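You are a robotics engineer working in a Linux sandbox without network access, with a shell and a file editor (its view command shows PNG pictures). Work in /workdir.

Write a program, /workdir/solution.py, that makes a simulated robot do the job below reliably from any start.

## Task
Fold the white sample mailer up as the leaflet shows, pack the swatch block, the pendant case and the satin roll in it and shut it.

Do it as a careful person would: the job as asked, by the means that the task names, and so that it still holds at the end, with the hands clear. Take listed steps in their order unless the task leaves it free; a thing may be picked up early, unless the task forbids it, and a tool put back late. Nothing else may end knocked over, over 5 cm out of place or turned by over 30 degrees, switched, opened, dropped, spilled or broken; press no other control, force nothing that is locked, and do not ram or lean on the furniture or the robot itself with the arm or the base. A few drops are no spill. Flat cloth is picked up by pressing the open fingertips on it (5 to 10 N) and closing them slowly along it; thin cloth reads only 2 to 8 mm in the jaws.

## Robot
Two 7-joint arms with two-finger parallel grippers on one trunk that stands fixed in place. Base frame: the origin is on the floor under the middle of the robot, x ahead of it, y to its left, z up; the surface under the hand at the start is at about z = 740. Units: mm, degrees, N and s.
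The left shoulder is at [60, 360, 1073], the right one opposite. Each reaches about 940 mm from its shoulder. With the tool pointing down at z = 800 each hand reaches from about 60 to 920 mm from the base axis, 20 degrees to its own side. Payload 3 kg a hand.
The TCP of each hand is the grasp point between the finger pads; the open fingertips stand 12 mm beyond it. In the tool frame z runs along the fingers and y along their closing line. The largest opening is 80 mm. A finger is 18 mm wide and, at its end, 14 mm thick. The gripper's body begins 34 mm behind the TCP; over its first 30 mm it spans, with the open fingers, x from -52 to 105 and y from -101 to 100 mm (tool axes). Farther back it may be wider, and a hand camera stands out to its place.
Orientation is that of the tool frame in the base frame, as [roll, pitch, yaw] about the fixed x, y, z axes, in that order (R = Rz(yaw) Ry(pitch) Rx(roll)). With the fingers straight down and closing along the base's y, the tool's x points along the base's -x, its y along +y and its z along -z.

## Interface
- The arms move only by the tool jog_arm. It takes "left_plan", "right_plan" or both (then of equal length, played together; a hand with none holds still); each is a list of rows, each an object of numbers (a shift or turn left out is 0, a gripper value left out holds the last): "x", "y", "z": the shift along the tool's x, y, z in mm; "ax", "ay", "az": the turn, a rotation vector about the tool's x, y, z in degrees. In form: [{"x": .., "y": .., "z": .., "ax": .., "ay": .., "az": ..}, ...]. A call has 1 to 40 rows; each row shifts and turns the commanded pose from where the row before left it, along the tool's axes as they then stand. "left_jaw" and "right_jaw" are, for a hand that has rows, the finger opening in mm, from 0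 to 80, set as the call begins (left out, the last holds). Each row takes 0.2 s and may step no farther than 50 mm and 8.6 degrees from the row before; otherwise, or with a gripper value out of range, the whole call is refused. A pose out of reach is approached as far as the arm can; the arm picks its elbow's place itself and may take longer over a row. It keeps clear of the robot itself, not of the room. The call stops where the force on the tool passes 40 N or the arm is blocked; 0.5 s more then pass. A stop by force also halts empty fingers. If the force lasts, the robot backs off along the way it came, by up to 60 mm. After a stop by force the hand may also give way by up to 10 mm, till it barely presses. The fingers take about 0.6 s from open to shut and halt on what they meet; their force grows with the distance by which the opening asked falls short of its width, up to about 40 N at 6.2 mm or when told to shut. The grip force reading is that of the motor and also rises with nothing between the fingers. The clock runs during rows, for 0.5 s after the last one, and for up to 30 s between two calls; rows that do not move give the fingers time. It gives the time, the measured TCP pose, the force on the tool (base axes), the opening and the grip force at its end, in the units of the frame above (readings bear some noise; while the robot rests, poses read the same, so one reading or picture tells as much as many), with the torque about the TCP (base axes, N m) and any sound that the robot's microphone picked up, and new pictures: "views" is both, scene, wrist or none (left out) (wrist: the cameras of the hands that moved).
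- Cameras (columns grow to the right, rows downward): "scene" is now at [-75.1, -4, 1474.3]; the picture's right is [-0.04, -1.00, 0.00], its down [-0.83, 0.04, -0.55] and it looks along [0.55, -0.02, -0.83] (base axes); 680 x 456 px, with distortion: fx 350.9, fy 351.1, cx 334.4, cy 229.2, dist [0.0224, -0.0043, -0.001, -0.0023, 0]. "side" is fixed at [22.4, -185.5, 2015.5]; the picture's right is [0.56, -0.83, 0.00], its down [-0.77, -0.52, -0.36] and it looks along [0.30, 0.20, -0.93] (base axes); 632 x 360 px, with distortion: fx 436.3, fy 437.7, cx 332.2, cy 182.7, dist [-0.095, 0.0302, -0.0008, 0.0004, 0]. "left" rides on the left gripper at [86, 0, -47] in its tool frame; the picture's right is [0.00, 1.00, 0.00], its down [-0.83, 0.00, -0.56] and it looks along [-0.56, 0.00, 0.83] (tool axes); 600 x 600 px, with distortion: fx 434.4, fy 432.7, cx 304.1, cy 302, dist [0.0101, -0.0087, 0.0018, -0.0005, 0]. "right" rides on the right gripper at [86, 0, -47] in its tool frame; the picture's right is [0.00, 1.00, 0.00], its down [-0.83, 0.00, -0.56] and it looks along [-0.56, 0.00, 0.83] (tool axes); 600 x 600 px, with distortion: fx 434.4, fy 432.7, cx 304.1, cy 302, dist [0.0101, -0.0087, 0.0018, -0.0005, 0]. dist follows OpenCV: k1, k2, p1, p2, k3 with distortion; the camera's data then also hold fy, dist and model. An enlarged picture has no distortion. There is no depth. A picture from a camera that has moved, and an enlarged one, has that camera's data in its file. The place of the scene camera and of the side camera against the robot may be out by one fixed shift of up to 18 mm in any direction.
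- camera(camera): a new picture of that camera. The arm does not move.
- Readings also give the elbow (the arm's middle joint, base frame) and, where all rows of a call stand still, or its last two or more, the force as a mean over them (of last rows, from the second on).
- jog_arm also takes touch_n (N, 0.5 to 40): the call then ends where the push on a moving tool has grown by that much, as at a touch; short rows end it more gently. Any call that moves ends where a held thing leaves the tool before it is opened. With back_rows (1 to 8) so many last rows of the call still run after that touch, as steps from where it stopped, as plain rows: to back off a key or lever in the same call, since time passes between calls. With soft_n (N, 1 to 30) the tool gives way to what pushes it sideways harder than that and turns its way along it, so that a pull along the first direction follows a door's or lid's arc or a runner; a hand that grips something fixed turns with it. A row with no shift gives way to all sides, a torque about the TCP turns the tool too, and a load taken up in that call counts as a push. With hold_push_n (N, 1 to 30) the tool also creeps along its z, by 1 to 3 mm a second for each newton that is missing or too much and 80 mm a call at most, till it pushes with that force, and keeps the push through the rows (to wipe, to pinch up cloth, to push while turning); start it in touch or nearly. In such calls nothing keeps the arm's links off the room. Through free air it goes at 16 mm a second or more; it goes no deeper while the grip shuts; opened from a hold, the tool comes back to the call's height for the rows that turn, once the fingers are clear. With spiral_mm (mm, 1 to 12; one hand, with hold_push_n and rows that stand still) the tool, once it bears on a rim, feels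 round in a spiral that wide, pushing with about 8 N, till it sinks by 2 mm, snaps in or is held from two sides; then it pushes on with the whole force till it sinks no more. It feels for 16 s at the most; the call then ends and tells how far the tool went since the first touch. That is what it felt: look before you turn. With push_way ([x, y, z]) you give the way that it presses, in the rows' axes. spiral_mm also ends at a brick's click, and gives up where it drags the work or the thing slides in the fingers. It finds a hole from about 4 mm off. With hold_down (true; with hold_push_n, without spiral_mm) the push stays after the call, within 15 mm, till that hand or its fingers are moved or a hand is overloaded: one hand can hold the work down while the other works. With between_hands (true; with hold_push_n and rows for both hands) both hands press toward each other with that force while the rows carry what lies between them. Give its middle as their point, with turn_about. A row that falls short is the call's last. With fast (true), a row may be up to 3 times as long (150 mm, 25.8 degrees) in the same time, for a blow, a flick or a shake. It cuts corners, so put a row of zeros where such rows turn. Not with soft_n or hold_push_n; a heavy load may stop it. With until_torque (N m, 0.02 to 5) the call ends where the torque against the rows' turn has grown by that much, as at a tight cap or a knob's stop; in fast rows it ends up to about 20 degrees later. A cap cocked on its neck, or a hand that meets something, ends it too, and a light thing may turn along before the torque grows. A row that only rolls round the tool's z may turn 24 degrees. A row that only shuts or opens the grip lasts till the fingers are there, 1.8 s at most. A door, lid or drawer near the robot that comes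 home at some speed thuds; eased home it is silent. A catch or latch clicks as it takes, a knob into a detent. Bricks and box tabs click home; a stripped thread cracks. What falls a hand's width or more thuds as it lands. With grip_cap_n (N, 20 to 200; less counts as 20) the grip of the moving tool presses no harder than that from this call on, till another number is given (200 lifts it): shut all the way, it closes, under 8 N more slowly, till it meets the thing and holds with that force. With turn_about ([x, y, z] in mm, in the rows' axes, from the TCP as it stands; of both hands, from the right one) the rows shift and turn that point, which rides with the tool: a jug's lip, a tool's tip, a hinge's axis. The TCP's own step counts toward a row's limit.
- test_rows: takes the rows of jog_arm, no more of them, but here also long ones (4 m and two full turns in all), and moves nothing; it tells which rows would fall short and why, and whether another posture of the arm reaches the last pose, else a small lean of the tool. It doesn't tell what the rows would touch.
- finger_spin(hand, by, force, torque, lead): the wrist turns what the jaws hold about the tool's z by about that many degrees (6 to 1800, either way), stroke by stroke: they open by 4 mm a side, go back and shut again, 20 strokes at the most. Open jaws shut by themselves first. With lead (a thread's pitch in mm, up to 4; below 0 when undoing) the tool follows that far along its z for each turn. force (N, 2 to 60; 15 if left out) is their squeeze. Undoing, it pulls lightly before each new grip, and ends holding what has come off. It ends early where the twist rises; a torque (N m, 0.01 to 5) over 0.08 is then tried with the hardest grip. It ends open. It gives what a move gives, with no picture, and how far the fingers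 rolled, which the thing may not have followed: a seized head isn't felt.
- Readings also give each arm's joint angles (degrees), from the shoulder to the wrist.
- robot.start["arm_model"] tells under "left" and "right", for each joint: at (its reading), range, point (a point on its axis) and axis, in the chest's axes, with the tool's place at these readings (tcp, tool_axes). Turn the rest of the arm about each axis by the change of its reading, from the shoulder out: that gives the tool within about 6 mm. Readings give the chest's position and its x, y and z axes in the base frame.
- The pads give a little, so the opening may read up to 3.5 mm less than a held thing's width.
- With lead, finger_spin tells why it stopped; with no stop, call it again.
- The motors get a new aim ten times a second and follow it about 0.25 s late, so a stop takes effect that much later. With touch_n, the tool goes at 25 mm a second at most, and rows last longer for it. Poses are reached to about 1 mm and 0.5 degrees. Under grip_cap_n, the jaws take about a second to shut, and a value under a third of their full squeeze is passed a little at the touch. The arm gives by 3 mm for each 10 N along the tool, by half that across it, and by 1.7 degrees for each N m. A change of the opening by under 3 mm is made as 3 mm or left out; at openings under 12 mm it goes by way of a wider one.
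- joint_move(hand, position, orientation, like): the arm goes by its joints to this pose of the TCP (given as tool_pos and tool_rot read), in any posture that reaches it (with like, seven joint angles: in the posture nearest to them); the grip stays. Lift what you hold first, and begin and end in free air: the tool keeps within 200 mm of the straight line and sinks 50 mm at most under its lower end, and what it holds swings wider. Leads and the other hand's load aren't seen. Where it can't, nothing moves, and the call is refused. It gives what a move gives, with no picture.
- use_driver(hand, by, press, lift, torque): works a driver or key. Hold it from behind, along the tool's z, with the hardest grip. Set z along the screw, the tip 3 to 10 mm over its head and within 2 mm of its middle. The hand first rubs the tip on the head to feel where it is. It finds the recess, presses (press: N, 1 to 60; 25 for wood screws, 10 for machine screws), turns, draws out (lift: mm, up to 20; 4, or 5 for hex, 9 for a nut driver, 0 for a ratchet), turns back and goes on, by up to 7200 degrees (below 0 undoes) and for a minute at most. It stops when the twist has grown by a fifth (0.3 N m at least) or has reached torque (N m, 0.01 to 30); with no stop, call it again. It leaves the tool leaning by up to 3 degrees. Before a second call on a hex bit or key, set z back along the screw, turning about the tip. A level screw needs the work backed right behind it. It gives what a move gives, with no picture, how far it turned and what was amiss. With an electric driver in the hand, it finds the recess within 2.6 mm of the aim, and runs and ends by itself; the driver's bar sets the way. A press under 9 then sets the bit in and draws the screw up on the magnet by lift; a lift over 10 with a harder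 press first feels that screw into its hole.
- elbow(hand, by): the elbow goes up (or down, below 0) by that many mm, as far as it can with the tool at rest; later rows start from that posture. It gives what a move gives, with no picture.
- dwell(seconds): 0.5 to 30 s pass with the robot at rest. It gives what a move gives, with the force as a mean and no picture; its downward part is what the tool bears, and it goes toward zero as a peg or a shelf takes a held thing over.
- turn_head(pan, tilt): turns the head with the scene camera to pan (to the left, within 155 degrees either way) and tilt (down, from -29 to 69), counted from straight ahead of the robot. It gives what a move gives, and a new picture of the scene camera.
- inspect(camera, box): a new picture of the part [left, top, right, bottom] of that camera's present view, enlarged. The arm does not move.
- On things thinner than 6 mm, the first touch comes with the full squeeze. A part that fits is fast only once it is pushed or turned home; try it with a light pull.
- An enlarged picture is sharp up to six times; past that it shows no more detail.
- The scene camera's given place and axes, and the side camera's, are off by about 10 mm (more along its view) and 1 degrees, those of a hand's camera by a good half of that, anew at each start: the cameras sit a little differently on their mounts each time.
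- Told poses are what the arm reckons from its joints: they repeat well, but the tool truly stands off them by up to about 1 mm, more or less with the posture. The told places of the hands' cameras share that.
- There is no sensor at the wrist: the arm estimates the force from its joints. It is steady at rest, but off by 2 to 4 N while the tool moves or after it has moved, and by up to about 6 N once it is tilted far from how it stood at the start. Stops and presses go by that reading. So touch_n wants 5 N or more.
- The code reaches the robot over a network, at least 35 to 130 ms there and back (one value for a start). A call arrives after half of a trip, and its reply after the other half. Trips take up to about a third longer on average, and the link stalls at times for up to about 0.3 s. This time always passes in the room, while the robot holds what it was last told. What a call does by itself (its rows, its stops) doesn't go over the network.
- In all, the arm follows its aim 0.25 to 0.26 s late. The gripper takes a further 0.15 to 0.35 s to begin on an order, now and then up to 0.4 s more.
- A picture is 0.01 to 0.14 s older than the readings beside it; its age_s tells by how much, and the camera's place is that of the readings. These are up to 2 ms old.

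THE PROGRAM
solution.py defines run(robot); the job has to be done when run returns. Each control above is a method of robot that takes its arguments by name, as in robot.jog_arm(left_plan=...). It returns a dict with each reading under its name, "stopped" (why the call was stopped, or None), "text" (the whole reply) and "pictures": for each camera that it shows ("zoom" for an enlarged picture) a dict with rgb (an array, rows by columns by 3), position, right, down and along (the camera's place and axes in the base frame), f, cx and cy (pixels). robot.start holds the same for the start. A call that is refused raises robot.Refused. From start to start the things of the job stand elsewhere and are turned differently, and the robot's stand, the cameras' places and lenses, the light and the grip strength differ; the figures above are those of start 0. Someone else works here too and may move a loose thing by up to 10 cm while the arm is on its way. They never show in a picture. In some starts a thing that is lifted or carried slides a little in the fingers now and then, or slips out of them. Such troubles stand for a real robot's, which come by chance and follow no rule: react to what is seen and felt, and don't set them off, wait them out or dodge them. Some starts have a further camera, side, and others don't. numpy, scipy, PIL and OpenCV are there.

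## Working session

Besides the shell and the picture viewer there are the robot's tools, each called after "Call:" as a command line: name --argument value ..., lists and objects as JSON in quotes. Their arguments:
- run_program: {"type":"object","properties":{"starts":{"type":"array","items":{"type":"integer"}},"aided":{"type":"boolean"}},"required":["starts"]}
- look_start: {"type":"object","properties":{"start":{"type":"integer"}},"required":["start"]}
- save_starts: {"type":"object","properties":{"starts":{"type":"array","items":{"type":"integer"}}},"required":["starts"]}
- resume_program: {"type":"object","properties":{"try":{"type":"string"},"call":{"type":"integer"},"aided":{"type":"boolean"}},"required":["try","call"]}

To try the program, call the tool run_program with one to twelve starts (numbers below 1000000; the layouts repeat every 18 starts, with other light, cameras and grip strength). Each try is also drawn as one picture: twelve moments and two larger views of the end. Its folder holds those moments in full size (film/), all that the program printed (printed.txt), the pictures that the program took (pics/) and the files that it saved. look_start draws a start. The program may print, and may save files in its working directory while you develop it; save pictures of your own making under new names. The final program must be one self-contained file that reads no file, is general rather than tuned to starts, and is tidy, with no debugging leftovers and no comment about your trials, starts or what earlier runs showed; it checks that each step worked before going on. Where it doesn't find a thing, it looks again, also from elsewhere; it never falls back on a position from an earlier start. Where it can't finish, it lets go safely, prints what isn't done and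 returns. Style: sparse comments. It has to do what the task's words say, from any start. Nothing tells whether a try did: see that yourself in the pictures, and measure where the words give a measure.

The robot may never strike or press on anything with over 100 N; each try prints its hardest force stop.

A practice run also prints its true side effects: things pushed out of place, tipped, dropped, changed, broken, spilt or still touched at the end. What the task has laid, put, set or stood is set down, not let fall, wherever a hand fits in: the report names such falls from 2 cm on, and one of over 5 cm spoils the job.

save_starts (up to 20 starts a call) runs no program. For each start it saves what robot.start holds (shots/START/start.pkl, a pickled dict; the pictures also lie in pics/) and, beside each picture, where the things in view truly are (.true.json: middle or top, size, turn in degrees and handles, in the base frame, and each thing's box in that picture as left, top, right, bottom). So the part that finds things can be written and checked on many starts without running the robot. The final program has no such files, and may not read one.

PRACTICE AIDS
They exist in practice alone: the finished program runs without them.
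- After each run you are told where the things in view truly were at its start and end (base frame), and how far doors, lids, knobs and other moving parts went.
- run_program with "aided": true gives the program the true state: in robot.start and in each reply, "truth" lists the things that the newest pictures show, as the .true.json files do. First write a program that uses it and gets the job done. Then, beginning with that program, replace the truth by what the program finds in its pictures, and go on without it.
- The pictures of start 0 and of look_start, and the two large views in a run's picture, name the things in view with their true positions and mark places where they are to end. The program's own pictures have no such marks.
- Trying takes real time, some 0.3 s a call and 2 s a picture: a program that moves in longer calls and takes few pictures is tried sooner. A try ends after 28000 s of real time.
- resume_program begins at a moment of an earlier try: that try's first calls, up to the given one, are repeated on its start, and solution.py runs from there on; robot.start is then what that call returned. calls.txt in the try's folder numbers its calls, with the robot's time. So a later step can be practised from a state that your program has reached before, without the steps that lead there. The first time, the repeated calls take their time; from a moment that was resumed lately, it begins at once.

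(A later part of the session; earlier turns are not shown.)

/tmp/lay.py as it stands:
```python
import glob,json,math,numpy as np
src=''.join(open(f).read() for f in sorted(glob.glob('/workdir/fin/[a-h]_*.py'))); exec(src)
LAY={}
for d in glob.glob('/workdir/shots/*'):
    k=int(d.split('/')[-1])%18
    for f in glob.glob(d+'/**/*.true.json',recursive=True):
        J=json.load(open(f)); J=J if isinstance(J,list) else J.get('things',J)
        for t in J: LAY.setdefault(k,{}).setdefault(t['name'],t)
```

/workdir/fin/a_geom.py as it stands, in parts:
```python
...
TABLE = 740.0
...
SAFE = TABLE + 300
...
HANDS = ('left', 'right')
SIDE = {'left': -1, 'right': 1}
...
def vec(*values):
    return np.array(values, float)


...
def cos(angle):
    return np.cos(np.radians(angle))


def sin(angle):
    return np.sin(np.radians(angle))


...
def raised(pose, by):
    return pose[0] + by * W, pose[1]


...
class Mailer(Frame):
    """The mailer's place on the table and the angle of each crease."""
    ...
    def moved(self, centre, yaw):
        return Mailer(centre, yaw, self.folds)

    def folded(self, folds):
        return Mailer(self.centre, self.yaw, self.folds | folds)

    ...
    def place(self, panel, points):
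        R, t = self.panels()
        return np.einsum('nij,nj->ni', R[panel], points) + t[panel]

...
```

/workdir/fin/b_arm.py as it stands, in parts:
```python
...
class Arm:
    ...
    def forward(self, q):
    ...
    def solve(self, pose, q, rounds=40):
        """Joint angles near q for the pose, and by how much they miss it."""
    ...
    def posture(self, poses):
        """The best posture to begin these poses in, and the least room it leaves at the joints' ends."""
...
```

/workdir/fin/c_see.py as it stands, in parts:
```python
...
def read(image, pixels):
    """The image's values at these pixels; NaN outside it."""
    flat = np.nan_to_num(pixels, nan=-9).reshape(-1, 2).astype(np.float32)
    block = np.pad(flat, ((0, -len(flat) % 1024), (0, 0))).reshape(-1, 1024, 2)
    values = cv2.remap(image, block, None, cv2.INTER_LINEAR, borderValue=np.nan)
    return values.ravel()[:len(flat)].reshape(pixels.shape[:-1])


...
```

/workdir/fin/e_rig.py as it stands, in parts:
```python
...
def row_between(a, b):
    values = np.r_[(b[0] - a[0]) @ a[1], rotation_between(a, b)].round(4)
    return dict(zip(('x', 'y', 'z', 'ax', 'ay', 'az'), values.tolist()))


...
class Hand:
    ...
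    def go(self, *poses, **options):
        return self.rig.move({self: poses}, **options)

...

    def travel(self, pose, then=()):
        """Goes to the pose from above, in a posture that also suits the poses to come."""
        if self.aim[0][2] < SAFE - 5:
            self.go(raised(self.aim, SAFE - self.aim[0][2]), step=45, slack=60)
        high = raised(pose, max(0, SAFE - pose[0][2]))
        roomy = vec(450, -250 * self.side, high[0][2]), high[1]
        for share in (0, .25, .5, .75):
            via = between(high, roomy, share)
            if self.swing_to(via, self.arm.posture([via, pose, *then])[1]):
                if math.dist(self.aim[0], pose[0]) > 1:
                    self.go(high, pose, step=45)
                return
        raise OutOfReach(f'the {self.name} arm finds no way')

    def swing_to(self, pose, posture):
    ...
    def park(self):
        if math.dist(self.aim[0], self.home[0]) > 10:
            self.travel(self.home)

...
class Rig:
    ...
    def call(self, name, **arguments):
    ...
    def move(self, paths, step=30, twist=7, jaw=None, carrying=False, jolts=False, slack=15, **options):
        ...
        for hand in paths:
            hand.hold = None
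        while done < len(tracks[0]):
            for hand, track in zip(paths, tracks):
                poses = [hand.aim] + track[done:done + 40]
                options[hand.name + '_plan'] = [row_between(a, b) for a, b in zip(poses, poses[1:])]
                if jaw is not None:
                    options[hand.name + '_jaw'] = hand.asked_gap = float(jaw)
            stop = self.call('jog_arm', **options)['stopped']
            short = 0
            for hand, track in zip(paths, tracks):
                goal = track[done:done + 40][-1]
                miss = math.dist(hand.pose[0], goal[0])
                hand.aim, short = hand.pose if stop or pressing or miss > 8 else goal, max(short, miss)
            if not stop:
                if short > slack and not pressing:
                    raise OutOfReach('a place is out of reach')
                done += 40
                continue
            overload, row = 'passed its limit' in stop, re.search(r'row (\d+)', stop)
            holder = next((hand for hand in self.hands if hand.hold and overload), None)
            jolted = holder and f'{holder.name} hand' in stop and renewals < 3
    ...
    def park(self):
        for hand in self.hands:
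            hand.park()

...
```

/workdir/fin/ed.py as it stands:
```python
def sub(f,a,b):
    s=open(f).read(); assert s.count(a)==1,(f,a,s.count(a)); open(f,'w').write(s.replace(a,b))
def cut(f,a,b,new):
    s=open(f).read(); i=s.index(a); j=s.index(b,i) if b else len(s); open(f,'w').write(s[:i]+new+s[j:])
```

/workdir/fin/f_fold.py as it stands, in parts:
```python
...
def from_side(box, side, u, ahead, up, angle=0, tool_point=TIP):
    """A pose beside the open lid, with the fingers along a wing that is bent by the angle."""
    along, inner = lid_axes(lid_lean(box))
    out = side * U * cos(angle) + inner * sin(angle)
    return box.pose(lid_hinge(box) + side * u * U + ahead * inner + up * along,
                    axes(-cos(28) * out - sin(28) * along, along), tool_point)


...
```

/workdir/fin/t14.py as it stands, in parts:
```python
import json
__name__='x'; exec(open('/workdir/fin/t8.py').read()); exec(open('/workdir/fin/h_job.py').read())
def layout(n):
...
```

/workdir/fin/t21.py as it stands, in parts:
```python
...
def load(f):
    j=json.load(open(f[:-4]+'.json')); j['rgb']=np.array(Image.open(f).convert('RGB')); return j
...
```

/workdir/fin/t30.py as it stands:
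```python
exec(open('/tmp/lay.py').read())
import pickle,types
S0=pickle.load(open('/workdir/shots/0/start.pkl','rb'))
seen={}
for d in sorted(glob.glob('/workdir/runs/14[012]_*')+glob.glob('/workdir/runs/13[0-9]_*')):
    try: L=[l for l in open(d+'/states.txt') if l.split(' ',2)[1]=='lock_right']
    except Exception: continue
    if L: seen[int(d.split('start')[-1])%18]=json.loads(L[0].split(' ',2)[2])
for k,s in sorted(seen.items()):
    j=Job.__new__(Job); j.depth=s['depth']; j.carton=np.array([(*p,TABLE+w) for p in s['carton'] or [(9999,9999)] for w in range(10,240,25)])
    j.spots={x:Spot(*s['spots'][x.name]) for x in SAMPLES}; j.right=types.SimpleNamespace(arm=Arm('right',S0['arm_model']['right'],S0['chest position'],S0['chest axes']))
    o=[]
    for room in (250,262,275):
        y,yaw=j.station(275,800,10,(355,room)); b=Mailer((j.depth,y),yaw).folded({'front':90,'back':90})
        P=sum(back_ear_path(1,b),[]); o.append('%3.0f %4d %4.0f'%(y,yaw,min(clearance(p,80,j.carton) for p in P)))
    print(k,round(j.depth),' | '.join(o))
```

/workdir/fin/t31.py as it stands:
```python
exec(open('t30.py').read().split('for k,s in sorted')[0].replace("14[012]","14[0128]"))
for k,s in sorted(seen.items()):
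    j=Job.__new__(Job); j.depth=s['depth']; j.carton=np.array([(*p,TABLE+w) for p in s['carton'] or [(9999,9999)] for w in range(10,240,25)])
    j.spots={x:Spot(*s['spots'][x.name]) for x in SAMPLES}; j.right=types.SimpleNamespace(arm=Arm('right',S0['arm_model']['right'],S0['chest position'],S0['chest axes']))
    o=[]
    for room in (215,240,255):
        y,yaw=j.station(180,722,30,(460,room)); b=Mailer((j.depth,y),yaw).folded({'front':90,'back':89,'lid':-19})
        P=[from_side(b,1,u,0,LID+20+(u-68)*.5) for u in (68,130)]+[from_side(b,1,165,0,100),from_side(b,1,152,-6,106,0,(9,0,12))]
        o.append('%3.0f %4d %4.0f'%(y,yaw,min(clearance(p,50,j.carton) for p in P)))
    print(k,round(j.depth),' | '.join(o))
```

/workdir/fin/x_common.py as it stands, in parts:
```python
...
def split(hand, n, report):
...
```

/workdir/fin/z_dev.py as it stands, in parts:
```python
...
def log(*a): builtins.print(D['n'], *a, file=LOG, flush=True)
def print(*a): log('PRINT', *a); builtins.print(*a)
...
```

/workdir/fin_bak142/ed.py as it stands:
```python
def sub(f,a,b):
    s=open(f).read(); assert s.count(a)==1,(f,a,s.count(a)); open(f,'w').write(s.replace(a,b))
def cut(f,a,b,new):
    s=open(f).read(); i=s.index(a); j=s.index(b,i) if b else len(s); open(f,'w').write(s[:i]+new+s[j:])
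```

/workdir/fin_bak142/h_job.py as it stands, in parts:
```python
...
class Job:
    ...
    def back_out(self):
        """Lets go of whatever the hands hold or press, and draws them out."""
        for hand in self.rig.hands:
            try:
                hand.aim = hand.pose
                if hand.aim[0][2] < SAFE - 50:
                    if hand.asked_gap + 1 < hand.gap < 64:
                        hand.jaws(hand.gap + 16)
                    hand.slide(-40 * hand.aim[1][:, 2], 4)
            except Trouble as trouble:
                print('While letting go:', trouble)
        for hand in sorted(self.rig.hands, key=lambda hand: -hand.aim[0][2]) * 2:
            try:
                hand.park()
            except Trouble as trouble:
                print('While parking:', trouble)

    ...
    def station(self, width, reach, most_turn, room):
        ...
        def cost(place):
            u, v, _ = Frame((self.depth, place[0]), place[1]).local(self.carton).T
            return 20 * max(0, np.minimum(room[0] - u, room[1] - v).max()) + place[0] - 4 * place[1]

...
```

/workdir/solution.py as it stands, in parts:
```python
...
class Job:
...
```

```bash
cd /workdir/fin; cat > t32.py <<'E'
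exec(open('/tmp/lay.py').read())
import pickle
S0=pickle.load(open('/workdir/shots/0/start.pkl','rb'))
A={h:Arm(h,S0['arm_model'][h],S0['chest position'],S0['chest axes']) for h in HANDS}
d=glob.glob('/workdir/runs/149_start73*')[0]
s=json.loads([l for l in open(d+'/states.txt') if l.split(' ',2)[1]=='fold_wing'][1].split(' ',2)[2])
print(s['box'],s['depth'],s['place'])
def poses(b,side):
    def grip(angle, depth=22): return from_side(b, side, 97.3 + depth * cos(angle), depth * sin(angle), 100, angle)
    p=raised(grip(0,68),40); return [raised(p,max(0,SAFE-p[0][2])),p,grip(0),grip(40),grip(75),grip(0,-25)]
b=Mailer(*s['box'])
for h in HANDS:
    P=poses(b,SIDE[h]); 
    for roll in (-45,80,-170):
        q=np.radians([20,10,0,125,0,50,roll])
        print(h,roll)
        for p in P:
            q,m=A[h].solve(p,q); print('  ',np.degrees(q).round(),round(m,1))
for depth in (400,460,520):
  for y in (160,200,240):
    o=[]
    for yaw in (-90,-100,-110,-115,-120,-125):
        bb=b.moved(vec(depth,y,TABLE),yaw); o.append('%4.0f/%4.0f'%tuple(A[h].posture(poses(bb,SIDE[h]))[0] for h in HANDS))
    print(depth,y,*o)
E
python3 t32.py; python3 t31.py; ls /workdir/runs/149_start73*
```

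```text
[[459.1748276466092, 201.06344788918645], -120.37884463911014, {'base': 0.0, 'front': 89, 'back': 89, 'lid': -15.981113167339409, 'tuck': 1.6100698732525092, 'left front ear': 89, 'left back ear': 89, 'left wing': 95, 'left outer': 89, 'left roof': 89, 'left inner': 89, 'right front ear': 89, 'right back ear': 89, 'right wing': 0.0, 'right outer': 89, 'right roof': 89, 'right inner': 89}] 460.0 [200.0, -120]
left -45
   [ -4.  37.  -6.  78.  44. 116.  59.] 0.0
   [ -6.  44.  -3.  81.  41. 107.  54.] 0.0
   [ -3.  43.  -2.  89.  42. 100.  51.] 0.1
   [ -1.  19.  -2. 125.  64.  62.  58.] 0.0
   [  8.   9.   2. 139. 102.  27.  53.] 0.0
   [-1. 38. -0. 97. 43. 95. 52.] 0.0
left 80
   [ -7.  37.  -3.  78.  42. 115.  60.] 0.0
   [ -6.  44.  -3.  81.  41. 107.  54.] 0.0
   [ -3.  43.  -2.  89.  42. 100.  51.] 0.1
   [ -1.  19.  -2. 125.  64.  62.  58.] 0.0
   [  8.   9.   2. 139. 102.  27.  53.] 0.0
   [-1. 38.  0. 97. 43. 95. 52.] 0.0
left -170
   [ -51.   99.  120.   82.  -48.  115. -209.] 218.2
   [ -58.   99.  108.   86.  -50.  108. -209.] 282.3
   [ -62.   99.   99.   94.  -50.   99. -209.] 281.7
   [ -84.   99.   84.  125.  -63.   60. -209.] 77.2
   [ -66.   43.   56.  136.  -93.   -8. -152.] 0.0
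   [ -63.   99.   96.  101.  -49.   94. -209.] 258.6
right -45
   [  75.  -11.  -36.  143. -164.   26.   56.] 396.8
   [  62.    4.  -26.  149. -164.   43.   42.] 395.1
   [  50.   15.  -12.  141. -164.   45.   40.] 374.4
   [  41.   16.    4.  128. -140.   20.  -13.] 0.0
   [ 52.  19.   1. 124. -75.  43. -48.] 0.0
   [ -36.   84.   71.  117. -148.   14. -102.] 0.0
right 80
   [ 36.  -8.   3. 143. 118.  30.  65.] 0.0
   [ 35.   5.   2. 143. 131.  38.  46.] 0.0
   [ 37.  17.   2. 133. 136.  39.  42.] 0.1
   [118.  48. -65. 124. 155.  11.  94.] 0.0
   [ 91.  51. -37.  90. 153. -33. 106.] 61.9
   [ 63.  23. -22. 126. 136.  41.  51.] 0.1
right -170
   [  -2.  -11.   40.  144.  118.   35. -209.] 412.7
   [  29.    5.    8.  142.  131.   38. -209.] 529.6
   [ 131.   99.  -78.  144.  164.   89. -209.] 238.0
   [ 137.   93.  -78.  133.  134.   39. -208.] 0.0
   [ 126.   60.  -70.  129.   29.   18. -116.] 0.0
   [  -4.   47.   38.  131.  -34.  -33. -180.] 61.7
400 160  -11/  20   18/   5   25/  13   26/ -22   27/-498   28/-676
400 200   11/  21   22/   8   23/   3   24/ -43   25/-171   26/-211
400 240   18/  15   20/   6   22/ -75   23/-203   24/-342   25/-487
460 160    5/  24   26/  15   35/   9   32/  16   24/ -13   17/   4
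460 200   15/  20   32/  12   33/   9   29/ -45   22/-171   15/-109
460 240   25/  13   30/   5   32/  12   26/  15   19/  13   12/-510
520 160   17/  23   35/  16   20/   7   11/   7    0/ -43 -374/  13
520 200   23/  16   33/   9   17/   2    8/  10 -105/  15 -451/  13
520 240   31/   8   29/   2   13/   4    3/  16 -248/  15 -563/  14
0 460 200  -95   70 | 200  -95   70 | 200 -100   76
1 460 200 -115   63 | 211 -115   74 | 200 -120   65
2 460 204 -120    0 | 241 -120    0 | 241 -120    0
3 460 200 -100   51 | 200 -100   51 | 200 -105   57
4 496 200  -90   20 | 200  -90   20 | 200  -90   20
5 460 200 -100   35 | 200 -105   43 | 200 -105   43
6 460 200 -100   74 | 200 -105   69 | 215 -105   83
7 460 205 -105    0 | 205 -110    0 | 205 -115   12
8 460 200 -100   94 | 200 -105   87 | 200 -110   89
9 460 200  -90  191 | 200  -90  191 | 200  -90  191
10 460 241  -90  173 | 241  -90  173 | 200 -115   97
11 460 200 -100    7 | 200 -105   10 | 200 -105   10
12 460 237  -90  177 | 237  -90  177 | 237  -90  177
13 460 200  -90  167 | 204  -90  171 | 207  -90  174
14 460 200  -90    0 | 200  -95    4 | 200 -100   20
15 430 200  -95   68 | 205  -95   73 | 200 -100   74
16 460 200  -90   64 | 200  -95   68 | 200  -95   68
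17 533 186  -95   38 | 186 -100   46 | 186 -100   46
003_fit.pkl
005_fit.pkl
015_fit.pkl
030_confirm.pkl
053_fit.pkl
068_fit.pkl
077_confirm.pkl
107_fit.pkl
122_fit.pkl
133_fit.pkl
147_fit.pkl
168_fit.pkl
182_fit.pkl
229_fit.pkl
243_fit.pkl
290_fit.pkl
306_fit.pkl
312_spot.pkl
314_spot.pkl
321_confirm.pkl
330_fit.pkl
330_spot.pkl
345_confirm.pkl
354_fit.pkl
354_spot.pkl
369_confirm.pkl
378_fit.pkl
378_spot.pkl
446_fit.pkl
calls.txt
film
film.png
log.txt
pics
printed.txt
solution.py
states.txt
```

```bash
cd /workdir/runs; for d in 13[0-9]_* 14[0-9]_*; do [ -f $d/log.txt ] && awk -v d=$d '/ > /{last=$0} /SHORT/{print d, "|", last, "|", substr($0,1,4), substr($0, index($0,"row"), 110)}' $d/log.txt; done | cut -c1-200 | head -70
```

```text
149_start73 | 412 > fold_wing right | 420  row 16 (row 16: joint 5, 6 at its end (1 is at the shoulder); short by 3.0 mm and 4.0 degrees)']
149_start73 | 412 > fold_wing right | 424  row 3 (row 3: joint 5, 6 at its end (1 is at the shoulder); short by 11.0 mm and 1.0 degrees)']
149_start73 | 412 > fold_wing right | 427  row 1 (row 1: joint 5, 6 at its end (1 is at the shoulder); short by 22.0 mm and 1.0 degrees)']
149_start73 | 412 > fold_wing right | 428  row 1 (row 1: joint 5, 6 at its end (1 is at the shoulder); short by 24.0 mm and 0.0 degrees)']
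149_start73 | 412 > fold_wing right | 448  row 1 (row 1: joint 5, 6 at its end (1 is at the shoulder); short by 21.0 mm and 0.0 degrees)']
149_start73 | 412 > fold_wing right | 449  row 3 (row 3: joint 5, 6 at its end (1 is at the shoulder); short by 11.0 mm and 1.0 degrees)']
149_start73 | 412 > fold_wing right | 450  row 1 (row 1: joint 5, 6 at its end (1 is at the shoulder); short by 25.0 mm and 1.0 degrees)']
```

```bash
cd /workdir/fin; cat x_common.py; cat x1.py; cat g_pack.py; sed -n 1,75p a_geom.py
```

```text
def rep(tag='', cams=('scene', 'side')):
    j = D['job']; n0 = D['n']
    for c in cams:
        try: j.rig.call('camera', camera=c)
        except Exception: pass
    T = D['truth']; o = ''
    for k in NAMES[1:]:
        t = T.get('m ' + TN[k])
        if t and t['n'] > n0 and abs(t['now']) > 2 and (k in WATCH or abs(t['now'] - 90) > 3): o += f" {SN[k]}={t['now']:.1f}"
    log(tag, '|', o, '| m', j.box.local(T['m']['centre'])[:2], *[(h.name[0], (np.array(j.rig.now[h.name + '_force']) @ j.box.R).round().tolist(), h.tip(j.box).round(1).tolist(), h.gap) for h in j.rig.hands if h.pose[0][2] < 1030])
WATCH = ('lid', 'tuck')
def watch(hand):
    go = hand.go
    def g(*p, **k):
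        r = go(*p, **k); rep(len(p)); return r
    hand.go = g
def brief(tag, hand, names):
    j = D['job']; n0 = D['n']
    for c in (hand.name, 'scene', 'side'):
        try: j.rig.call('camera', camera=c)
        except Exception: pass
        if all(D['truth'].get('m ' + TN[k], {'n': 0})['n'] > n0 for k in names): break
    T = D['truth']
    log(tag, [round(T['m ' + TN[k]]['now'], 1) if T.get('m ' + TN[k], {'n': 0})['n'] > n0 else None for k in names], 'm', j.box.local(T['m']['centre'])[:2],
        (np.array(j.rig.now[hand.name + '_force']) @ j.box.R).round().tolist(), 'tip', hand.tip(j.box).round(1).tolist(), 'lag', ((hand.pose[0] - hand.aim[0]) @ j.box.R).round(1).tolist())
def watch2(hand, names, skip=0, stop=99):
    go = hand.go; n = [0]
    def g(*p, **k):
        r = go(*p, **k); n[0] += 1
        if n[0] > skip: brief(len(p), hand, names)
        if n[0] >= stop: raise Trouble('enough')
        return r
    hand.go = g
def forces(tag=''):
    j = D['job']
    log(tag, *[(h.name[0], (np.array(j.rig.now[h.name + '_force']) @ j.box.R).round().tolist(), h.tip(j.box).round(1).tolist()) for h in j.rig.hands], 'lag', ((j.right.pose[0] - j.right.aim[0]) @ j.box.R).round(1).tolist())
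def split(hand, n, report):
    go = hand.go
    def g(*p, **k):
        for i in range(0, len(p), n):
            try: r = go(*p[i:i + n], **k)
            finally: report(f'{i}/{len(p)}')
            if r: break
        return r
    hand.go = g
_c2 = Rig.call
def call2(self, name, **k):
    r = _c2(self, name, **k)
    if name in ('joint_move', 'jog_arm') and D['n'] > 100 and (name == 'joint_move' or D['n'] % 8 == 0):
        z = self.robot.inspect(camera='scene', box=[380, 80, 480, 180])
        log('PROBE', name, k.get('hand'), [(t['name'], t.get('now'), t['centre']) for t in z.get('truth') or [] if 'mailing' in t['name']], np.round(self.now['right_tool_pos']), np.round(self.now['right_elbow']))
    return r
Rig.call = call2
# ---------------------------------------------------------------- packing

FLOOR = 3
OVER_WALL = 76
OPENINGS = [(16, 0), (8, 0), (16, -5), (16, 5), (28, -11), (28, 11)]


class Grip:
    """A way to take a sample. Toward the heading the hand has its camera, leans, and is shifted off the middle.
    If it comes down aside of the sample, the closing fingers draw that over."""

    def __init__(self, sample, hand, heading, lean, shift, spare, aside):
        self.sample, self.hand, self.heading = sample, hand, heading
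        self.lean, self.shift, self.aside = lean, shift, aside
        self.gap, self.depth = sample.width + spare, 10 if lean else 12

    def at(self, frame, point, heading):
        return frame.pose(point + self.shift * vec(cos(heading), sin(heading), 0), leaning(heading, self.lean))

    def on(self, spot, back=0):
        """The pose that takes the sample, square to its sides, or one so much farther back."""
        heading = self.heading - spot.yaw
        if self.sample.symmetry:
            heading -= wrap(heading, self.sample.symmetry)
        p, R = self.at(spot, (0, 0, spot.top - TABLE - self.depth), heading)
        return p + R @ (0, self.aside, -back), R

    def poser(self, box):
        return lambda u, v, w: self.at(box, (u, v, w), -90)

    def way(self, spot, box):
        """Low over the table to a place beside the box, then over the wall, clear of the open lid."""
        at, grasp = self.poser(box), self.on(spot)
        height, u = spot.top - TABLE - self.depth, box.local(spot.centre)[0]
        low = raised(grasp, max(42 - height, 15))
        if u > 200:
            gate = at(np.clip(u, 250, 330), -45, 42)
            # The hand turns the way round that its wrist allows.
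            first = 40 + 40 * self.hand.side
            halfway = leaning((first + (self.heading - first) % 360 + (box.yaw - 90) % 360) / 2, self.lean)
            way = [low, (gate[0], grasp[1]), (gate[0], halfway), gate, at(190, -40, OVER_WALL)]
        else:
            way = [low, raised(grasp, OVER_WALL - height)]
        u, v = self.sample.berth
        return way + [at(u, min(v, -10) - 10, OVER_WALL), at(u, v - 5, 70), at(u, v, 45)]


def pick(grip, spot):
    hand, sample, grasp = grip.hand, grip.sample, grip.on(spot)
    hand.jaws(grip.gap)
    hand.go(raised(grasp, 48), step=45)
    if hand.go(grasp, step=5, touch_n=10):
        raise Trouble(f'something is in the way of taking the {sample.name}')
    if abs(hand.jaws(0, cap=20) - sample.width + 1) > 4:
        raise Trouble(f'the {sample.name} is not between the fingers')


def set_down(grip, box):
    """Lowers the sample by touch; if it meets another first, tries a little farther along."""
    hand, sample, at = grip.hand, grip.sample, grip.poser(box)
    u, resting = sample.berth[0], FLOOR + Sample.HEIGHT - grip.depth
    for shift in (0, 6, -6):
        v = sample.berth[1] + shift * np.sign(sample.berth[1])
        hand.go(at(u, v, resting + 24), carrying=True)
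        hand.go(at(u, v, resting - 4), step=2, touch_n=7, carrying=True)
        if hand.tip(box)[2] < resting + 10:
            hand.jaws(sample.width + 8)
            hand.go(at(u, v, 45), at(u, v - 10, 75), at(u, min(v, 0) - 25, 130))
            return
        hand.lift(10)
    raise Trouble(f'there is no room for the {sample.name}')


def put_back(grip, spot, way):
    """Takes a sample that is still in the fingers back to where it came from."""
    hand, grasp = grip.hand, grip.on(spot)
    hand.aim = hand.pose
    if abs(hand.gap - grip.sample.width + 1) < 5:
        nearest = min(range(len(way)), key=lambda k: math.dist(way[k][0], hand.aim[0]))
        hand.go(*way[nearest::-1], raised(grasp, 12), carrying=True)
        hand.go(raised(grasp, -4), step=2, touch_n=7, carrying=True)


def lies_packed(sample, spot, box):
    """Flat on the floor, and clear of where the wings and the tuck flap come down."""
    u, v, w = box.local(sample.top_at(spot)).T
    return np.abs(u).max() < 86 and -59 < v.min() and v.max() < 68 and w[0] < FLOOR + Sample.HEIGHT + 11


"""Folds the white sample mailer, packs the three samples in it and shuts it.

Lengths are in mm and angles in degrees. Most points are given in the mailer's frame:
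u toward its right side, v toward its lid, w up from the table.
"""
import math
import re

import cv2
import numpy as np
from scipy.spatial import KDTree
from scipy.spatial.transform import Rotation

TABLE = 740.0
TABLE_TINT = (-.16, 0, -.035)
SAFE = TABLE + 300
U, V, W = np.eye(3)
TIP = (0, 0, 12)
CAMERA = (86, 0, -47)
STRETCHED_ELBOW = 56
HANDS = ('left', 'right')
SIDE = {'left': -1, 'right': 1}


class Trouble(Exception):
    """A step did not go as planned."""


class OutOfReach(Trouble):
    pass


# ---------------------------------------------------------------- geometry

def vec(*values):
    return np.array(values, float)


def unit(v):
    v = np.asarray(v, float)
    return v / np.linalg.norm(v, axis=-1, keepdims=True)


def dot(a, b):
    return (a * b).sum(-1)


def cos(angle):
    return np.cos(np.radians(angle))


def sin(angle):
    return np.sin(np.radians(angle))


def wrap(angle, period=360):
    return (angle + period / 2) % period - period / 2


def turn(axis, angle):
    x, y, z = unit(axis)
    K = np.array([[0, -z, y], [z, 0, -x], [-y, x, 0]])
    a = math.radians(angle)
    return np.eye(3) + math.sin(a) * K + (1 - math.cos(a)) * K @ K


def axes(z, x):
    z = unit(z)
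    x = unit(x - z * (x @ z))
    return np.column_stack([x, np.cross(z, x), z])


def down(heading, lean_u=0, lean_v=0):
    """Fingers down with the camera toward the heading; the hand leans toward +u and +v."""
    R = axes(-W, vec(cos(heading), sin(heading), 0))
```

```bash
cd /workdir/fin; cat > x2.py <<'E'

def run(robot):
    job = Job(robot); rig = job.rig; rig.park()
    F = {'front': 89, 'back': 89, 'lid': -16, 'tuck': 0}
    hand = rig.right
    for depth in (430, 460, 500):
        for y in (200, 220, 240):
            for yaw in (-100, -110, -115, -120, -124):
                box = Mailer((depth, y), yaw).folded(F)
                def grip(angle, d=22): return from_side(box, hand.side, 97.3 + d * cos(angle), d * sin(angle), 100, angle)
                def push(gap, u, ahead): return from_side(box, hand.side, u, ahead - gap / 2, 106, 0, (9, 0, 12))
                pose = raised(grip(0, 68), 40); high = raised(pose, max(0, SAFE - pose[0][2]))
                room, q = hand.arm.posture([high, pose, grip(0), grip(40), grip(75), grip(0, -25)])
                ok = hand.swing_to(high, q)
                P = [hand.aim, pose, grip(0, 68), grip(0)] + [grip(a) for a in (*range(5, 76, 5), 64, 53, 42)] + [grip(42, 68), grip(20, 68), push(36, 152, 12), push(36, 120, 30), push(36, 90, 32), push(12, 70, 7), push(30, 100, 28), push(30, 165, 28), raised(push(30, 165, 28), 120)]
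                t = robot.test_rows(right_plan=[row_between(a, b) for a, b in zip(P, P[1:])])['text'] if ok else 'refused'
                log(depth, y, yaw, round(room), np.round(rig.now['right_joint angles']), t.replace('\n', ' ')[:260])
                hand.park()
E
./mk extra=x2.py
```

```text
(no output)
```

Call:
run_program --starts '[1]'

```text
start 1: the program ran to its end; ended at 370 s after 138 calls; force stops 0; side effects: none; picture: runs/150_start1/film.png
truly, at the start (base frame, mm): white sample mailer middle [381.0, 93.0, 741.0], turned -75.0 degrees; swatch block middle [283.0, -301.0, 758.0], turned 128.0 degrees; white sample mailer inside top [385.0, 94.0, 743.0], turned -75.0 degrees; pendant case middle [352.0, -251.0, 758.0], turned 121.0 degrees; satin roll middle [422.0, -202.0, 758.0], turned 125.0 degrees; mailing box lid middle [688.0, -374.0, 900.0], turned to 25.6 degrees (shut 0.0, open 125.0); mailing box middle [690.0, -374.0, 781.0], turned 93.0 degrees; white sample mailer lid middle [569.0, 143.0, 741.0], turned to 0.0 degrees (shut 90.0, open 0.0); white sample mailer back wall middle [476.0, 119.0, 741.0], turned to -0.0 degrees (shut 90.0, open 0.0); sample board middle [352.0, -251.0, 744.0], turned 125.0 degrees; white sample mailer left lid wing middle [542.0, 257.0, 741.0], turned to 0.0 degrees (shut 90.0, open 0.0); white sample mailer tuck flap middle [659.0, 167.0, 741.0], turned to 0.0 degrees (shut 90.0, open 0.0); white sample mailer left back ear middle [439.0, 251.0, 741.0], turned to 0.0 degrees (shut 90.0, open 0.0); white sample mailer right lid wing middle [602.0, 32.0, 741.0], turned to 0.0 degrees (shut 90.0, open 0.0); leaflet middle [812.0, 132.0, 873.0], turned -90.0 degrees; white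 sample mailer right back ear middle [510.0, -14.0, 741.0], turned to 0.0 degrees (shut 90.0, open 0.0)
truly, at the end (base frame, mm): white sample mailer middle [381.0, 93.0, 741.0], turned -75.0 degrees; swatch block middle [283.0, -301.0, 758.0], turned 128.0 degrees; white sample mailer inside top [385.0, 94.0, 743.0], turned -75.0 degrees; pendant case middle [352.0, -251.0, 758.0], turned 121.0 degrees; satin roll middle [422.0, -202.0, 758.0], turned 125.0 degrees; mailing box lid middle [688.0, -374.0, 900.0], turned to 25.6 degrees (shut 0.0, open 125.0)
truly, parts that move: mailing box lid turns from 0 (shut) to 125 (open) degrees: 25.6 at the start, 25.6 to 25.6 on the way, 25.6 at the end; white sample mailer lid turns from 90 (shut) to 0 (open) degrees: 0 at the start, 0 to 0 on the way, 0 at the end; white sample mailer back wall turns from 90 (shut) to 0 (open) degrees: -0 at the start, -0 to -0 on the way, -0 at the end; white sample mailer left lid wing turns from 90 (shut) to 0 (open) degrees: 0 at the start, 0 to 0 on the way, 0 at the end; white sample mailer tuck flap turns from 90 (shut) to 0 (open) degrees: 0 at the start, 0 to 0 on the way, 0 at the end; white sample mailer left back ear turns from 90 (shut) to 0 (open) degrees: 0 at the start, 0 to 0 on the way, 0 at the end; white sample mailer right lid wing turns from 90 (shut) to 0 (open) degrees: 0 at the start, 0 to 0 on the way, 0 at the end; white sample mailer right back ear turns from 90 (shut) to 0 (open) degrees: 0 at the start, 0 to 0 on the way, 0 at the end
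```

```bash
cd /workdir/runs/150_start1; cut -c1-250 log.txt | head -50
```

```text
4 430 200 -100 11 [ 18.   1.  11. 133.  89.  50.  73.] every row is in reach
6 430 200 -110 14 [ -47.   41.   71.  132. -101.  -20. -125.] every row is in reach
8 430 200 -115 -39 [ 34.  -9.   4. 144. 111.  34.  67.] every row is in reach
10 430 200 -120 -166 [ 36. -12.   5. 146. 120.  29.  64.] right hand would fall short: row 18 (row 18: joint 5, 6 at its end (1 is at the shoulder); short by 3.0 mm and 3.0 degrees; another posture of the arm reaches the last pose)
12 430 200 -124 -130 [ 119.  -58.  -88.  143. -141.   12.  -82.] right hand would fall short: row 18 (row 18: joint 1 at its end (1 is at the shoulder); short by 3.0 mm and 4.0 degrees; another posture of the arm reaches the last pose)
14 430 220 -100 9 [ 21.   3.  12. 131.  91.  48.  73.] every row is in reach
16 430 220 -110 16 [ -45.   43.   71.  133.  -93.  -17. -133.] every row is in reach
18 430 220 -115 -119 [ 31.  -8.  10. 142. 113.  33.  67.] every row is in reach
20 430 220 -120 -191 [ 126.  -50.  -91.  134. -153.    3.  -65.] right hand would fall short: row 18 (row 18: joint 1, 2 at its end (1 is at the shoulder); short by 4.0 mm and 6.0 degrees; another posture of the arm reaches the last pose)
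22 430 220 -124 -276 [ 123.  -51.  -87.  139. -150.   10.  -66.] right hand would fall short: row 17, 18, 19 (row 17: joint 1, 2 at its end (1 is at the shoulder); short by 3.0 mm and 4.0 degrees; another posture of the arm reaches the last pose)
24 430 240 -100 6 [ 21.   5.  14. 129.  92.  46.  74.] every row is in reach
26 430 240 -110 -78 [ 27.  -2.  12. 137. 106.  36.  70.] every row is in reach
28 430 240 -115 13 [ -48.   58.   83.  131. -127.    2. -101.] every row is in reach
30 430 240 -120 -343 [ 35.  -7.  11. 141. 125.  26.  62.] right hand would fall short: row 18, 19 (row 18: joint 5, 6 at its end (1 is at the shoulder); short by 6.0 mm and 8.0 degrees; another posture of the arm reaches the last pose)
32 430 240 -124 -463 [ 40.  -9.   9. 142. 135.  22.  56.] right hand would fall short: row 17, 18, 19 (row 17: joint 5, 6 at its end (1 is at the shoulder); short by 5.0 mm and 6.0 degrees; another posture of the arm reaches the last pose)
34 460 200 -100 12 [ 17.   5.  11. 128.  87.  51.  74.] every row is in reach
36 460 200 -110 9 [ -40.   39.   63.  124. -109.  -25. -114.] every row is in reach
38 460 200 -115 -45 [ 27.  -6.   9. 140. 108.  36.  69.] every row is in reach
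40 460 200 -120 -171 [ 33.  -8.   6. 143. 117.  31.  65.] right hand would fall short: row 18 (row 18: joint 5, 6 at its end (1 is at the shoulder); short by 4.0 mm and 3.0 degrees; another posture of the arm reaches the last pose)
42 460 200 -124 -86 [ 122.  -49.  -90.  135. -153.    4.  -64.] every row is in reach
44 460 220 -100 9 [ 26.   7.   4. 126.  88.  50.  75.] every row is in reach
46 460 220 -110 10 [ -37.   41.   64.  122. -109.  -22. -114.] every row is in reach
48 460 220 -115 -128 [ 29.  -4.   9. 138. 110.  34.  68.] every row is in reach
50 460 220 -120 -260 [ 31.  -6.  10. 140. 118.  29.  65.] right hand would fall short: row 18 (row 18: joint 5, 6 at its end (1 is at the shoulder); short by 4.0 mm and 5.0 degrees; another posture of the arm reaches the last pose)
52 460 220 -124 -373 [ 33.  -8.  11. 141. 127.  25.  61.] right hand would fall short: row 17, 18, 19 (row 17: joint 5, 6 at its end (1 is at the shoulder); short by 3.0 mm and 3.0 degrees; another posture of the arm reaches the last pose)
54 460 240 -100 5 [ 28.   8.   4. 124.  89.  48.  75.] every row is in reach
56 460 240 -110 12 [ -33.   39.   61.  122. -102.  -22. -118.] every row is in reach
58 460 240 -115 15 [ -45.   55.   78.  126. -124.   -3. -104.] every row is in reach
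60 460 240 -120 13 [ -49.   56.   84.  130. -136.    6.  -88.] every row is in reach
62 460 240 -124 -478 [ 33.  -6.  13. 138. 130.  23.  59.] right hand would fall short: row 17, 18, 19 (row 17: joint 5, 6 at its end (1 is at the shoulder); short by 5.0 mm and 6.0 degrees; another posture of the arm reaches the last pose)
64 500 200 -100 10 [ 21.  11.   5. 121.  84.  52.  76.] every row is in reach
66 500 200 -110 4 [ -31.   40.   55.  113. -117.  -29. -104.] every row is in reach
68 500 200 -115 13 [ -42.   41.   65.  126. -100.  -20. -123.] every row is in reach
70 500 200 -120 14 [ -53.   57.   80.  129. -123.   -0. -106.] every row is in reach
72 500 200 -124 13 [ -55.   58.   84.  132. -133.    5.  -93.] every row is in reach
74 500 220 -100 7 [ 22.  12.   6. 119.  85.  51.  77.] every row is in reach
76 500 220 -110 5 [ -28.   40.   54.  112. -114.  -28. -105.] every row is in reach
78 500 220 -115 18 [ -41.   47.   69.  121. -112.  -14. -112.] every row is in reach
80 500 220 -120 14 [ -49.   56.   80.  126. -126.    0. -101.] every row is in reach
82 500 220 -124 13 [ -52.   58.   84.  130. -134.    8.  -92.] every row is in reach
84 500 240 -100 3 [ 24.  13.   6. 117.  85.  49.  78.] every row is in reach
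86 500 240 -110 6 [ -26.   42.   56.  109. -118.  -26. -101.] every row is in reach
88 500 240 -115 18 [ -39.   50.   70.  120. -113.  -10. -112.] every row is in reach
90 500 240 -120 14 [ -45.   57.   80.  124. -128.    2.  -99.] every row is in reach
92 500 240 -124 13 [ -48.   58.   84.  128. -135.    9.  -89.] every row is in reach
```

```bash
cd /workdir/fin; cp -r /workdir/fin /workdir/fin_bak149; cat > /tmp/e.py <<'E'
from ed import *
sub('e_rig.py', """            stop = self.call('jog_arm', **options)['stopped']
            short = 0
""", """            reply = self.call('jog_arm', **options)
            stop, short = reply['stopped'], 0
            adrift = stop or pressing or 'out of reach' in reply['text']
""")
sub('e_rig.py', "hand.aim, short = hand.pose if stop or pressing or miss > 8 else goal, max(short, miss)", "hand.aim, short = hand.pose if adrift or miss > 8 else goal, max(short, miss)")
sub('e_rig.py', """    def travel(self, pose, then=()):
""", """    def unwind(self):
        \"\"\"Turns the tool about the TCP if a joint of the wrist is at its end, where it bars the way out.\"\"\"
        low, high = self.arm.limits[4:].T
        q = np.radians(self.rig.now[self.name + '_joint angles'])
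        ease = .5 * (q[4:] < low + .05) - .5 * (q[4:] > high - .05)
        if ease.any():
            self.go((self.aim[0], self.arm.forward(np.r_[q[:4], q[4:] + ease])[1]))

    def travel(self, pose, then=()):
""")
sub('h_job.py', """key=lambda hand: -hand.aim[0][2]) * 2:
            try:
""", """key=lambda hand: -hand.aim[0][2]) * 3:
            try:
                hand.unwind()
""")
sub('h_job.py', "place[0] - 4 * place[1]", "place[0] - 9 * place[1]")
E
PYTHONPATH=. python3 /tmp/e.py; python3 t31.py; python3 t30.py; ./mk run=149_start73 at=fold_wing:1 first=bend_wings
```

```text
0 460 200  -95   70 | 200  -95   70 | 200 -100   76
1 460 230 -110   98 | 211 -115   74 | 200 -120   65
2 460 237 -115    0 | 241 -120    0 | 241 -120    0
3 460 241  -95   97 | 200 -100   51 | 200 -105   57
4 496 200  -90   20 | 200  -90   20 | 200  -90   20
5 460 200 -100   35 | 200 -105   43 | 200 -105   43
6 460 200 -100   74 | 200 -105   69 | 215 -105   83
7 460 205 -105    0 | 205 -110    0 | 235 -110    9
8 460 200 -100   94 | 200 -105   87 | 226 -105  112
9 460 200  -90  191 | 200  -90  191 | 200  -90  191
10 460 241  -90  173 | 241  -90  173 | 241  -90  173
11 460 200 -100    7 | 200 -105   10 | 200 -105   10
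12 460 237  -90  177 | 237  -90  177 | 237  -90  177
13 460 200  -90  167 | 204  -90  171 | 207  -90  174
14 460 200  -90    0 | 200  -95    4 | 200 -100   20
15 430 200  -95   68 | 205  -95   73 | 200 -100   74
16 460 200  -90   64 | 200  -95   68 | 200  -95   68
17 533 186  -95   38 | 186 -100   46 | 186 -100   46
0 460 200  -90   70 | 200  -90   70 | 200  -90   70
1 460 200  -90   77 | 200  -90   77 | 200  -90   77
2 460 333  -90   32 | 333  -90   32 | 333  -90   32
3 460 200  -90   43 | 200  -90   43 | 200  -90   43
4 496 274  -90   66 | 274  -90   66 | 301  -90   91
5 460 212  -90   35 | 212  -90   35 | 212  -90   35
6 460 200  -90   63 | 200  -90   63 | 200  -90   63
7 460 333  -90   32 | 333  -90   32 | 333  -90   32
8 460 200  -90   81 | 200  -90   81 | 200  -90   81
9 460 200  -90  165 | 200  -90  165 | 200  -90  165
10 460 200  -90   99 | 200  -90   99 | 200  -90   99
11 460 262  -90   46 | 262  -90   46 | 262  -90   46
12 460 200  -90  101 | 200  -90  101 | 200  -90  101
13 460 200  -90  149 | 200  -90  149 | 200  -90  149
14 460 227  -95   11 | 227 -100   30 | 246 -100   33
15 431 200  -90   74 | 200  -90   74 | 200  -90   74
16 460 250  -90  103 | 250  -90  103 | 250  -90  103
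17 533 286  -90  112 | 286  -90  112 | 286  -90  112
resume 149_start73 412
```

```bash
cd /workdir/fin; sed -i 's/place\[0\] - 9 \* place\[1\]/place[0] - 4 * place[1]/' h_job.py; ./mk run=149_start73 at=bend_wings
```

```text
resume 149_start73 379
```

Call:
resume_program --try "149_start73" --call 379 --aided true

```text
start 73: the program ran to its end; ended at 984 s after 132 calls; force stops 1, the hardest at 40 N; side effects: none; picture: runs/151_start73/film.png
truly, at the start (base frame, mm): white sample mailer middle [381.0, 94.0, 741.0], turned -75.0 degrees; swatch block middle [283.0, -300.0, 758.0], turned 128.0 degrees; white sample mailer inside top [385.0, 95.0, 743.0], turned -75.0 degrees; pendant case middle [353.0, -251.0, 758.0], turned 121.0 degrees; satin roll middle [422.0, -202.0, 758.0], turned 125.0 degrees; mailing box lid middle [688.0, -374.0, 900.0], turned to 25.6 degrees (shut 0.0, open 125.0); mailing box middle [690.0, -374.0, 781.0], turned 93.0 degrees; leaflet middle [812.0, 132.0, 873.0], turned -90.0 degrees; white sample mailer lid middle [569.0, 144.0, 741.0], turned to 0.0 degrees (shut 90.0, open 0.0); white sample mailer tuck flap middle [659.0, 167.0, 741.0], turned to 0.0 degrees (shut 90.0, open 0.0); white sample mailer right lid wing middle [602.0, 32.0, 741.0], turned to 0.0 degrees (shut 90.0, open 0.0); white sample mailer back wall middle [476.0, 119.0, 741.0], turned to -0.0 degrees (shut 90.0, open 0.0); white sample mailer left lid wing middle [542.0, 257.0, 741.0], turned to 0.0 degrees (shut 90.0, open 0.0); white sample mailer right back ear middle [510.0, -14.0, 741.0], turned to 0.0 degrees (shut 90.0, open 0.0); sample board middle [353.0, -251.0, 744.0], turned 125.0 degrees; white sample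 mailer left back ear middle [439.0, 251.0, 741.0], turned to 0.0 degrees (shut 90.0, open 0.0)
truly, at the end (base frame, mm): white sample mailer middle [458.0, 215.0, 741.0], turned -124.0 degrees; swatch block middle [485.0, 251.0, 752.0], turned 146.0 degrees; white sample mailer inside top [461.0, 212.0, 743.0], turned -124.0 degrees; pendant case middle [412.0, 197.0, 752.0], turned 56.0 degrees; satin roll middle [461.0, 163.0, 752.0], turned 121.0 degrees; mailing box lid middle [688.0, -374.0, 900.0], turned to 25.6 degrees (shut 0.0, open 125.0); white sample mailer left front ear middle [483.0, 324.0, 767.0], turned to 89.6 degrees (shut 90.0, open 0.0); white sample mailer left wall top middle [516.0, 302.0, 794.0], turned to 93.9 degrees (shut 90.0, open 0.0); white sample mailer left lid wing middle [569.0, 256.0, 870.0], turned to 93.3 degrees (shut 90.0, open 0.0)
truly, parts that move: mailing box lid turns from 0 (shut) to 125 (open) degrees: 25.6 at the start, 25.6 to 25.6 on the way, 25.6 at the end; white sample mailer lid turns from 90 (shut) to 0 (open) degrees: 0 at the start, -31.6 to 25.4 on the way, -14 at the end; white sample mailer tuck flap turns from 90 (shut) to 0 (open) degrees: 0 at the start, -1.4 to 4.1 on the way, -0.6 at the end; white sample mailer right lid wing turns from 90 (shut) to 0 (open) degrees: 0 at the start, -0.2 to 172 on the way, 94.1 at the end; white sample mailer back wall turns from 90 (shut) to 0 (open) degrees: -0 at the start, -0 to 134.4 on the way, 90.1 at the end; white sample mailer left lid wing turns from 90 (shut) to 0 (open) degrees: 0 at the start, -0.1 to 172 on the way, 93.3 at the end; white sample mailer right back ear turns from 90 (shut) to 0 (open) degrees: 0 at the start, -0.7 to 170.7 on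 the way, 89.6 at the end; white sample mailer left back ear turns from 90 (shut) to 0 (open) degrees: 0 at the start, -0.7 to 170.5 on the way, 89.6 at the end
Backing out: a place is out of reach
While letting go: a place is out of reach
Backing out: a place is out of reach
Backing out: a place is out of reach
Backing out: a place is out of reach
Stopped: it did not work in several tries. Not done: shut the lid.
```

```bash
cd /workdir/runs/151_start73; cut -c1-220 log.txt | head -70
```

```text
379 > bend_wings
379 > carry 200 -120
379 > hold_lid right
385 > fold_wing left
405 > hold_lid left
412 > fold_wing right
420 SHORT ['right hand out of reach, approached as far as the arm can: row 16 (row 16: joint 5, 6 at its end (1 is at the shoulder); short by 3.0 mm and 4.0 degrees)']
420 PRINT Backing out: a place is out of reach
424 SHORT ['right hand out of reach, approached as far as the arm can: row 3 (row 3: joint 5, 6 at its end (1 is at the shoulder); short by 11.0 mm and 1.0 degrees)']
424 PRINT While letting go: a place is out of reach
431 FIT left q0.79 [455. 214.] -124 mv [-10. -10.] err [ 0.3 -2.9] -0.5 lid -13/-13 Lw 93/93 Lt 89/94 Rw 39/38
432 > carry 200 -120
432 > hold_lid left
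438 > fold_wing right
464 FIT left q0.78 [455. 216.] -124 mv [-1. -1.] err [ 1.  -2.9] 0.2 lid -13/-14 Lw 93/93 Lt 89/94 Rw 95/94
465 > shut
465 > carry 200 -120
465 > pin_box right
469 SHORT ['right hand out of reach, approached as far as the arm can: row 2 (row 2: joint 6 at its end (1 is at the shoulder); short by 13.0 mm and 0.0 degrees)']
469 PRINT Backing out: a place is out of reach
476 FIT left q0.67 [456. 214.] -124 mv [1. 1.] err [ 1.7 -1.4] -0.3 lid -13/-14 Lt 89/94
476 SPOT swatch [484. 252.] top 763  box [-47.   2.] err [-0.6  1.3] 2 a 0
476 SPOT pendan [413. 199.] top 763  box [ 37. -27.] err [0.7 2.4] 2 a -1
476 SPOT satin  [461. 167.] top 764  box [36. 31.] err [0.5 3.8] 3 a -0
479 FIT left q0.83 [455. 215.] -124 mv [ 0. -1.] err [ 1.8 -2.2] -0.1 lid -13/-14 Lt 89/94
480 > carry 200 -120
480 > pin_box right
484 SHORT ['right hand out of reach, approached as far as the arm can: row 2 (row 2: joint 6 at its end (1 is at the shoulder); short by 17.0 mm and 0.0 degrees)']
484 PRINT Backing out: a place is out of reach
491 FIT left q0.66 [456. 215.] -124 mv [-0.  1.] err [ 1.5 -1.4] -0.3 lid -12/-14 Lt 89/94
491 SPOT swatch [484. 252.] top 763  box [-47.   2.] err [-0.7  1.4] 2 a 0
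491 SPOT pendan [415. 202.] top 766  box [ 33. -27.] err [3.  5.2] 5 a -0
491 SPOT satin  [462. 167.] top 764  box [36. 31.] err [0.6 4. ] 3 a 0
494 FIT left q0.83 [455. 215.] -124 mv [ 0. -1.] err [ 1.8 -2.2] -0.0 lid -13/-14 Lt 89/94
495 > carry 200 -120
495 > pin_box right
499 SHORT ['right hand out of reach, approached as far as the arm can: row 2 (row 2: joint 6 at its end (1 is at the shoulder); short by 17.0 mm and 0.0 degrees)']
499 PRINT Backing out: a place is out of reach
506 FIT left q0.66 [456. 214.] -124 mv [0. 1.] err [ 1.8 -1.1] -0.3 lid -12/-14 Lt 89/94
506 SPOT swatch [485. 252.] top 763  box [-47.   2.] err [-0.4  1.1] 2 a 0
506 SPOT pendan [414. 200.] top 764  box [ 35. -27.] err [1.8 3.1] 3 a -0
506 SPOT satin  [462. 167.] top 764  box [36. 32.] err [0.8 3.7] 3 a -0
509 FIT left q0.84 [456. 215.] -124 mv [-0. -1.] err [ 1.7 -1.7] -0.2 lid -13/-14 Lt 89/94
510 PRINT Stopped: it did not work in several tries. Not done: shut the lid.
510 END lid=-14 tuck=-1 Lw=93 Rw=94 Li=85 Ri=87 [-45, 2, 12] [41, -28, 12] [41, 32, 12]
```

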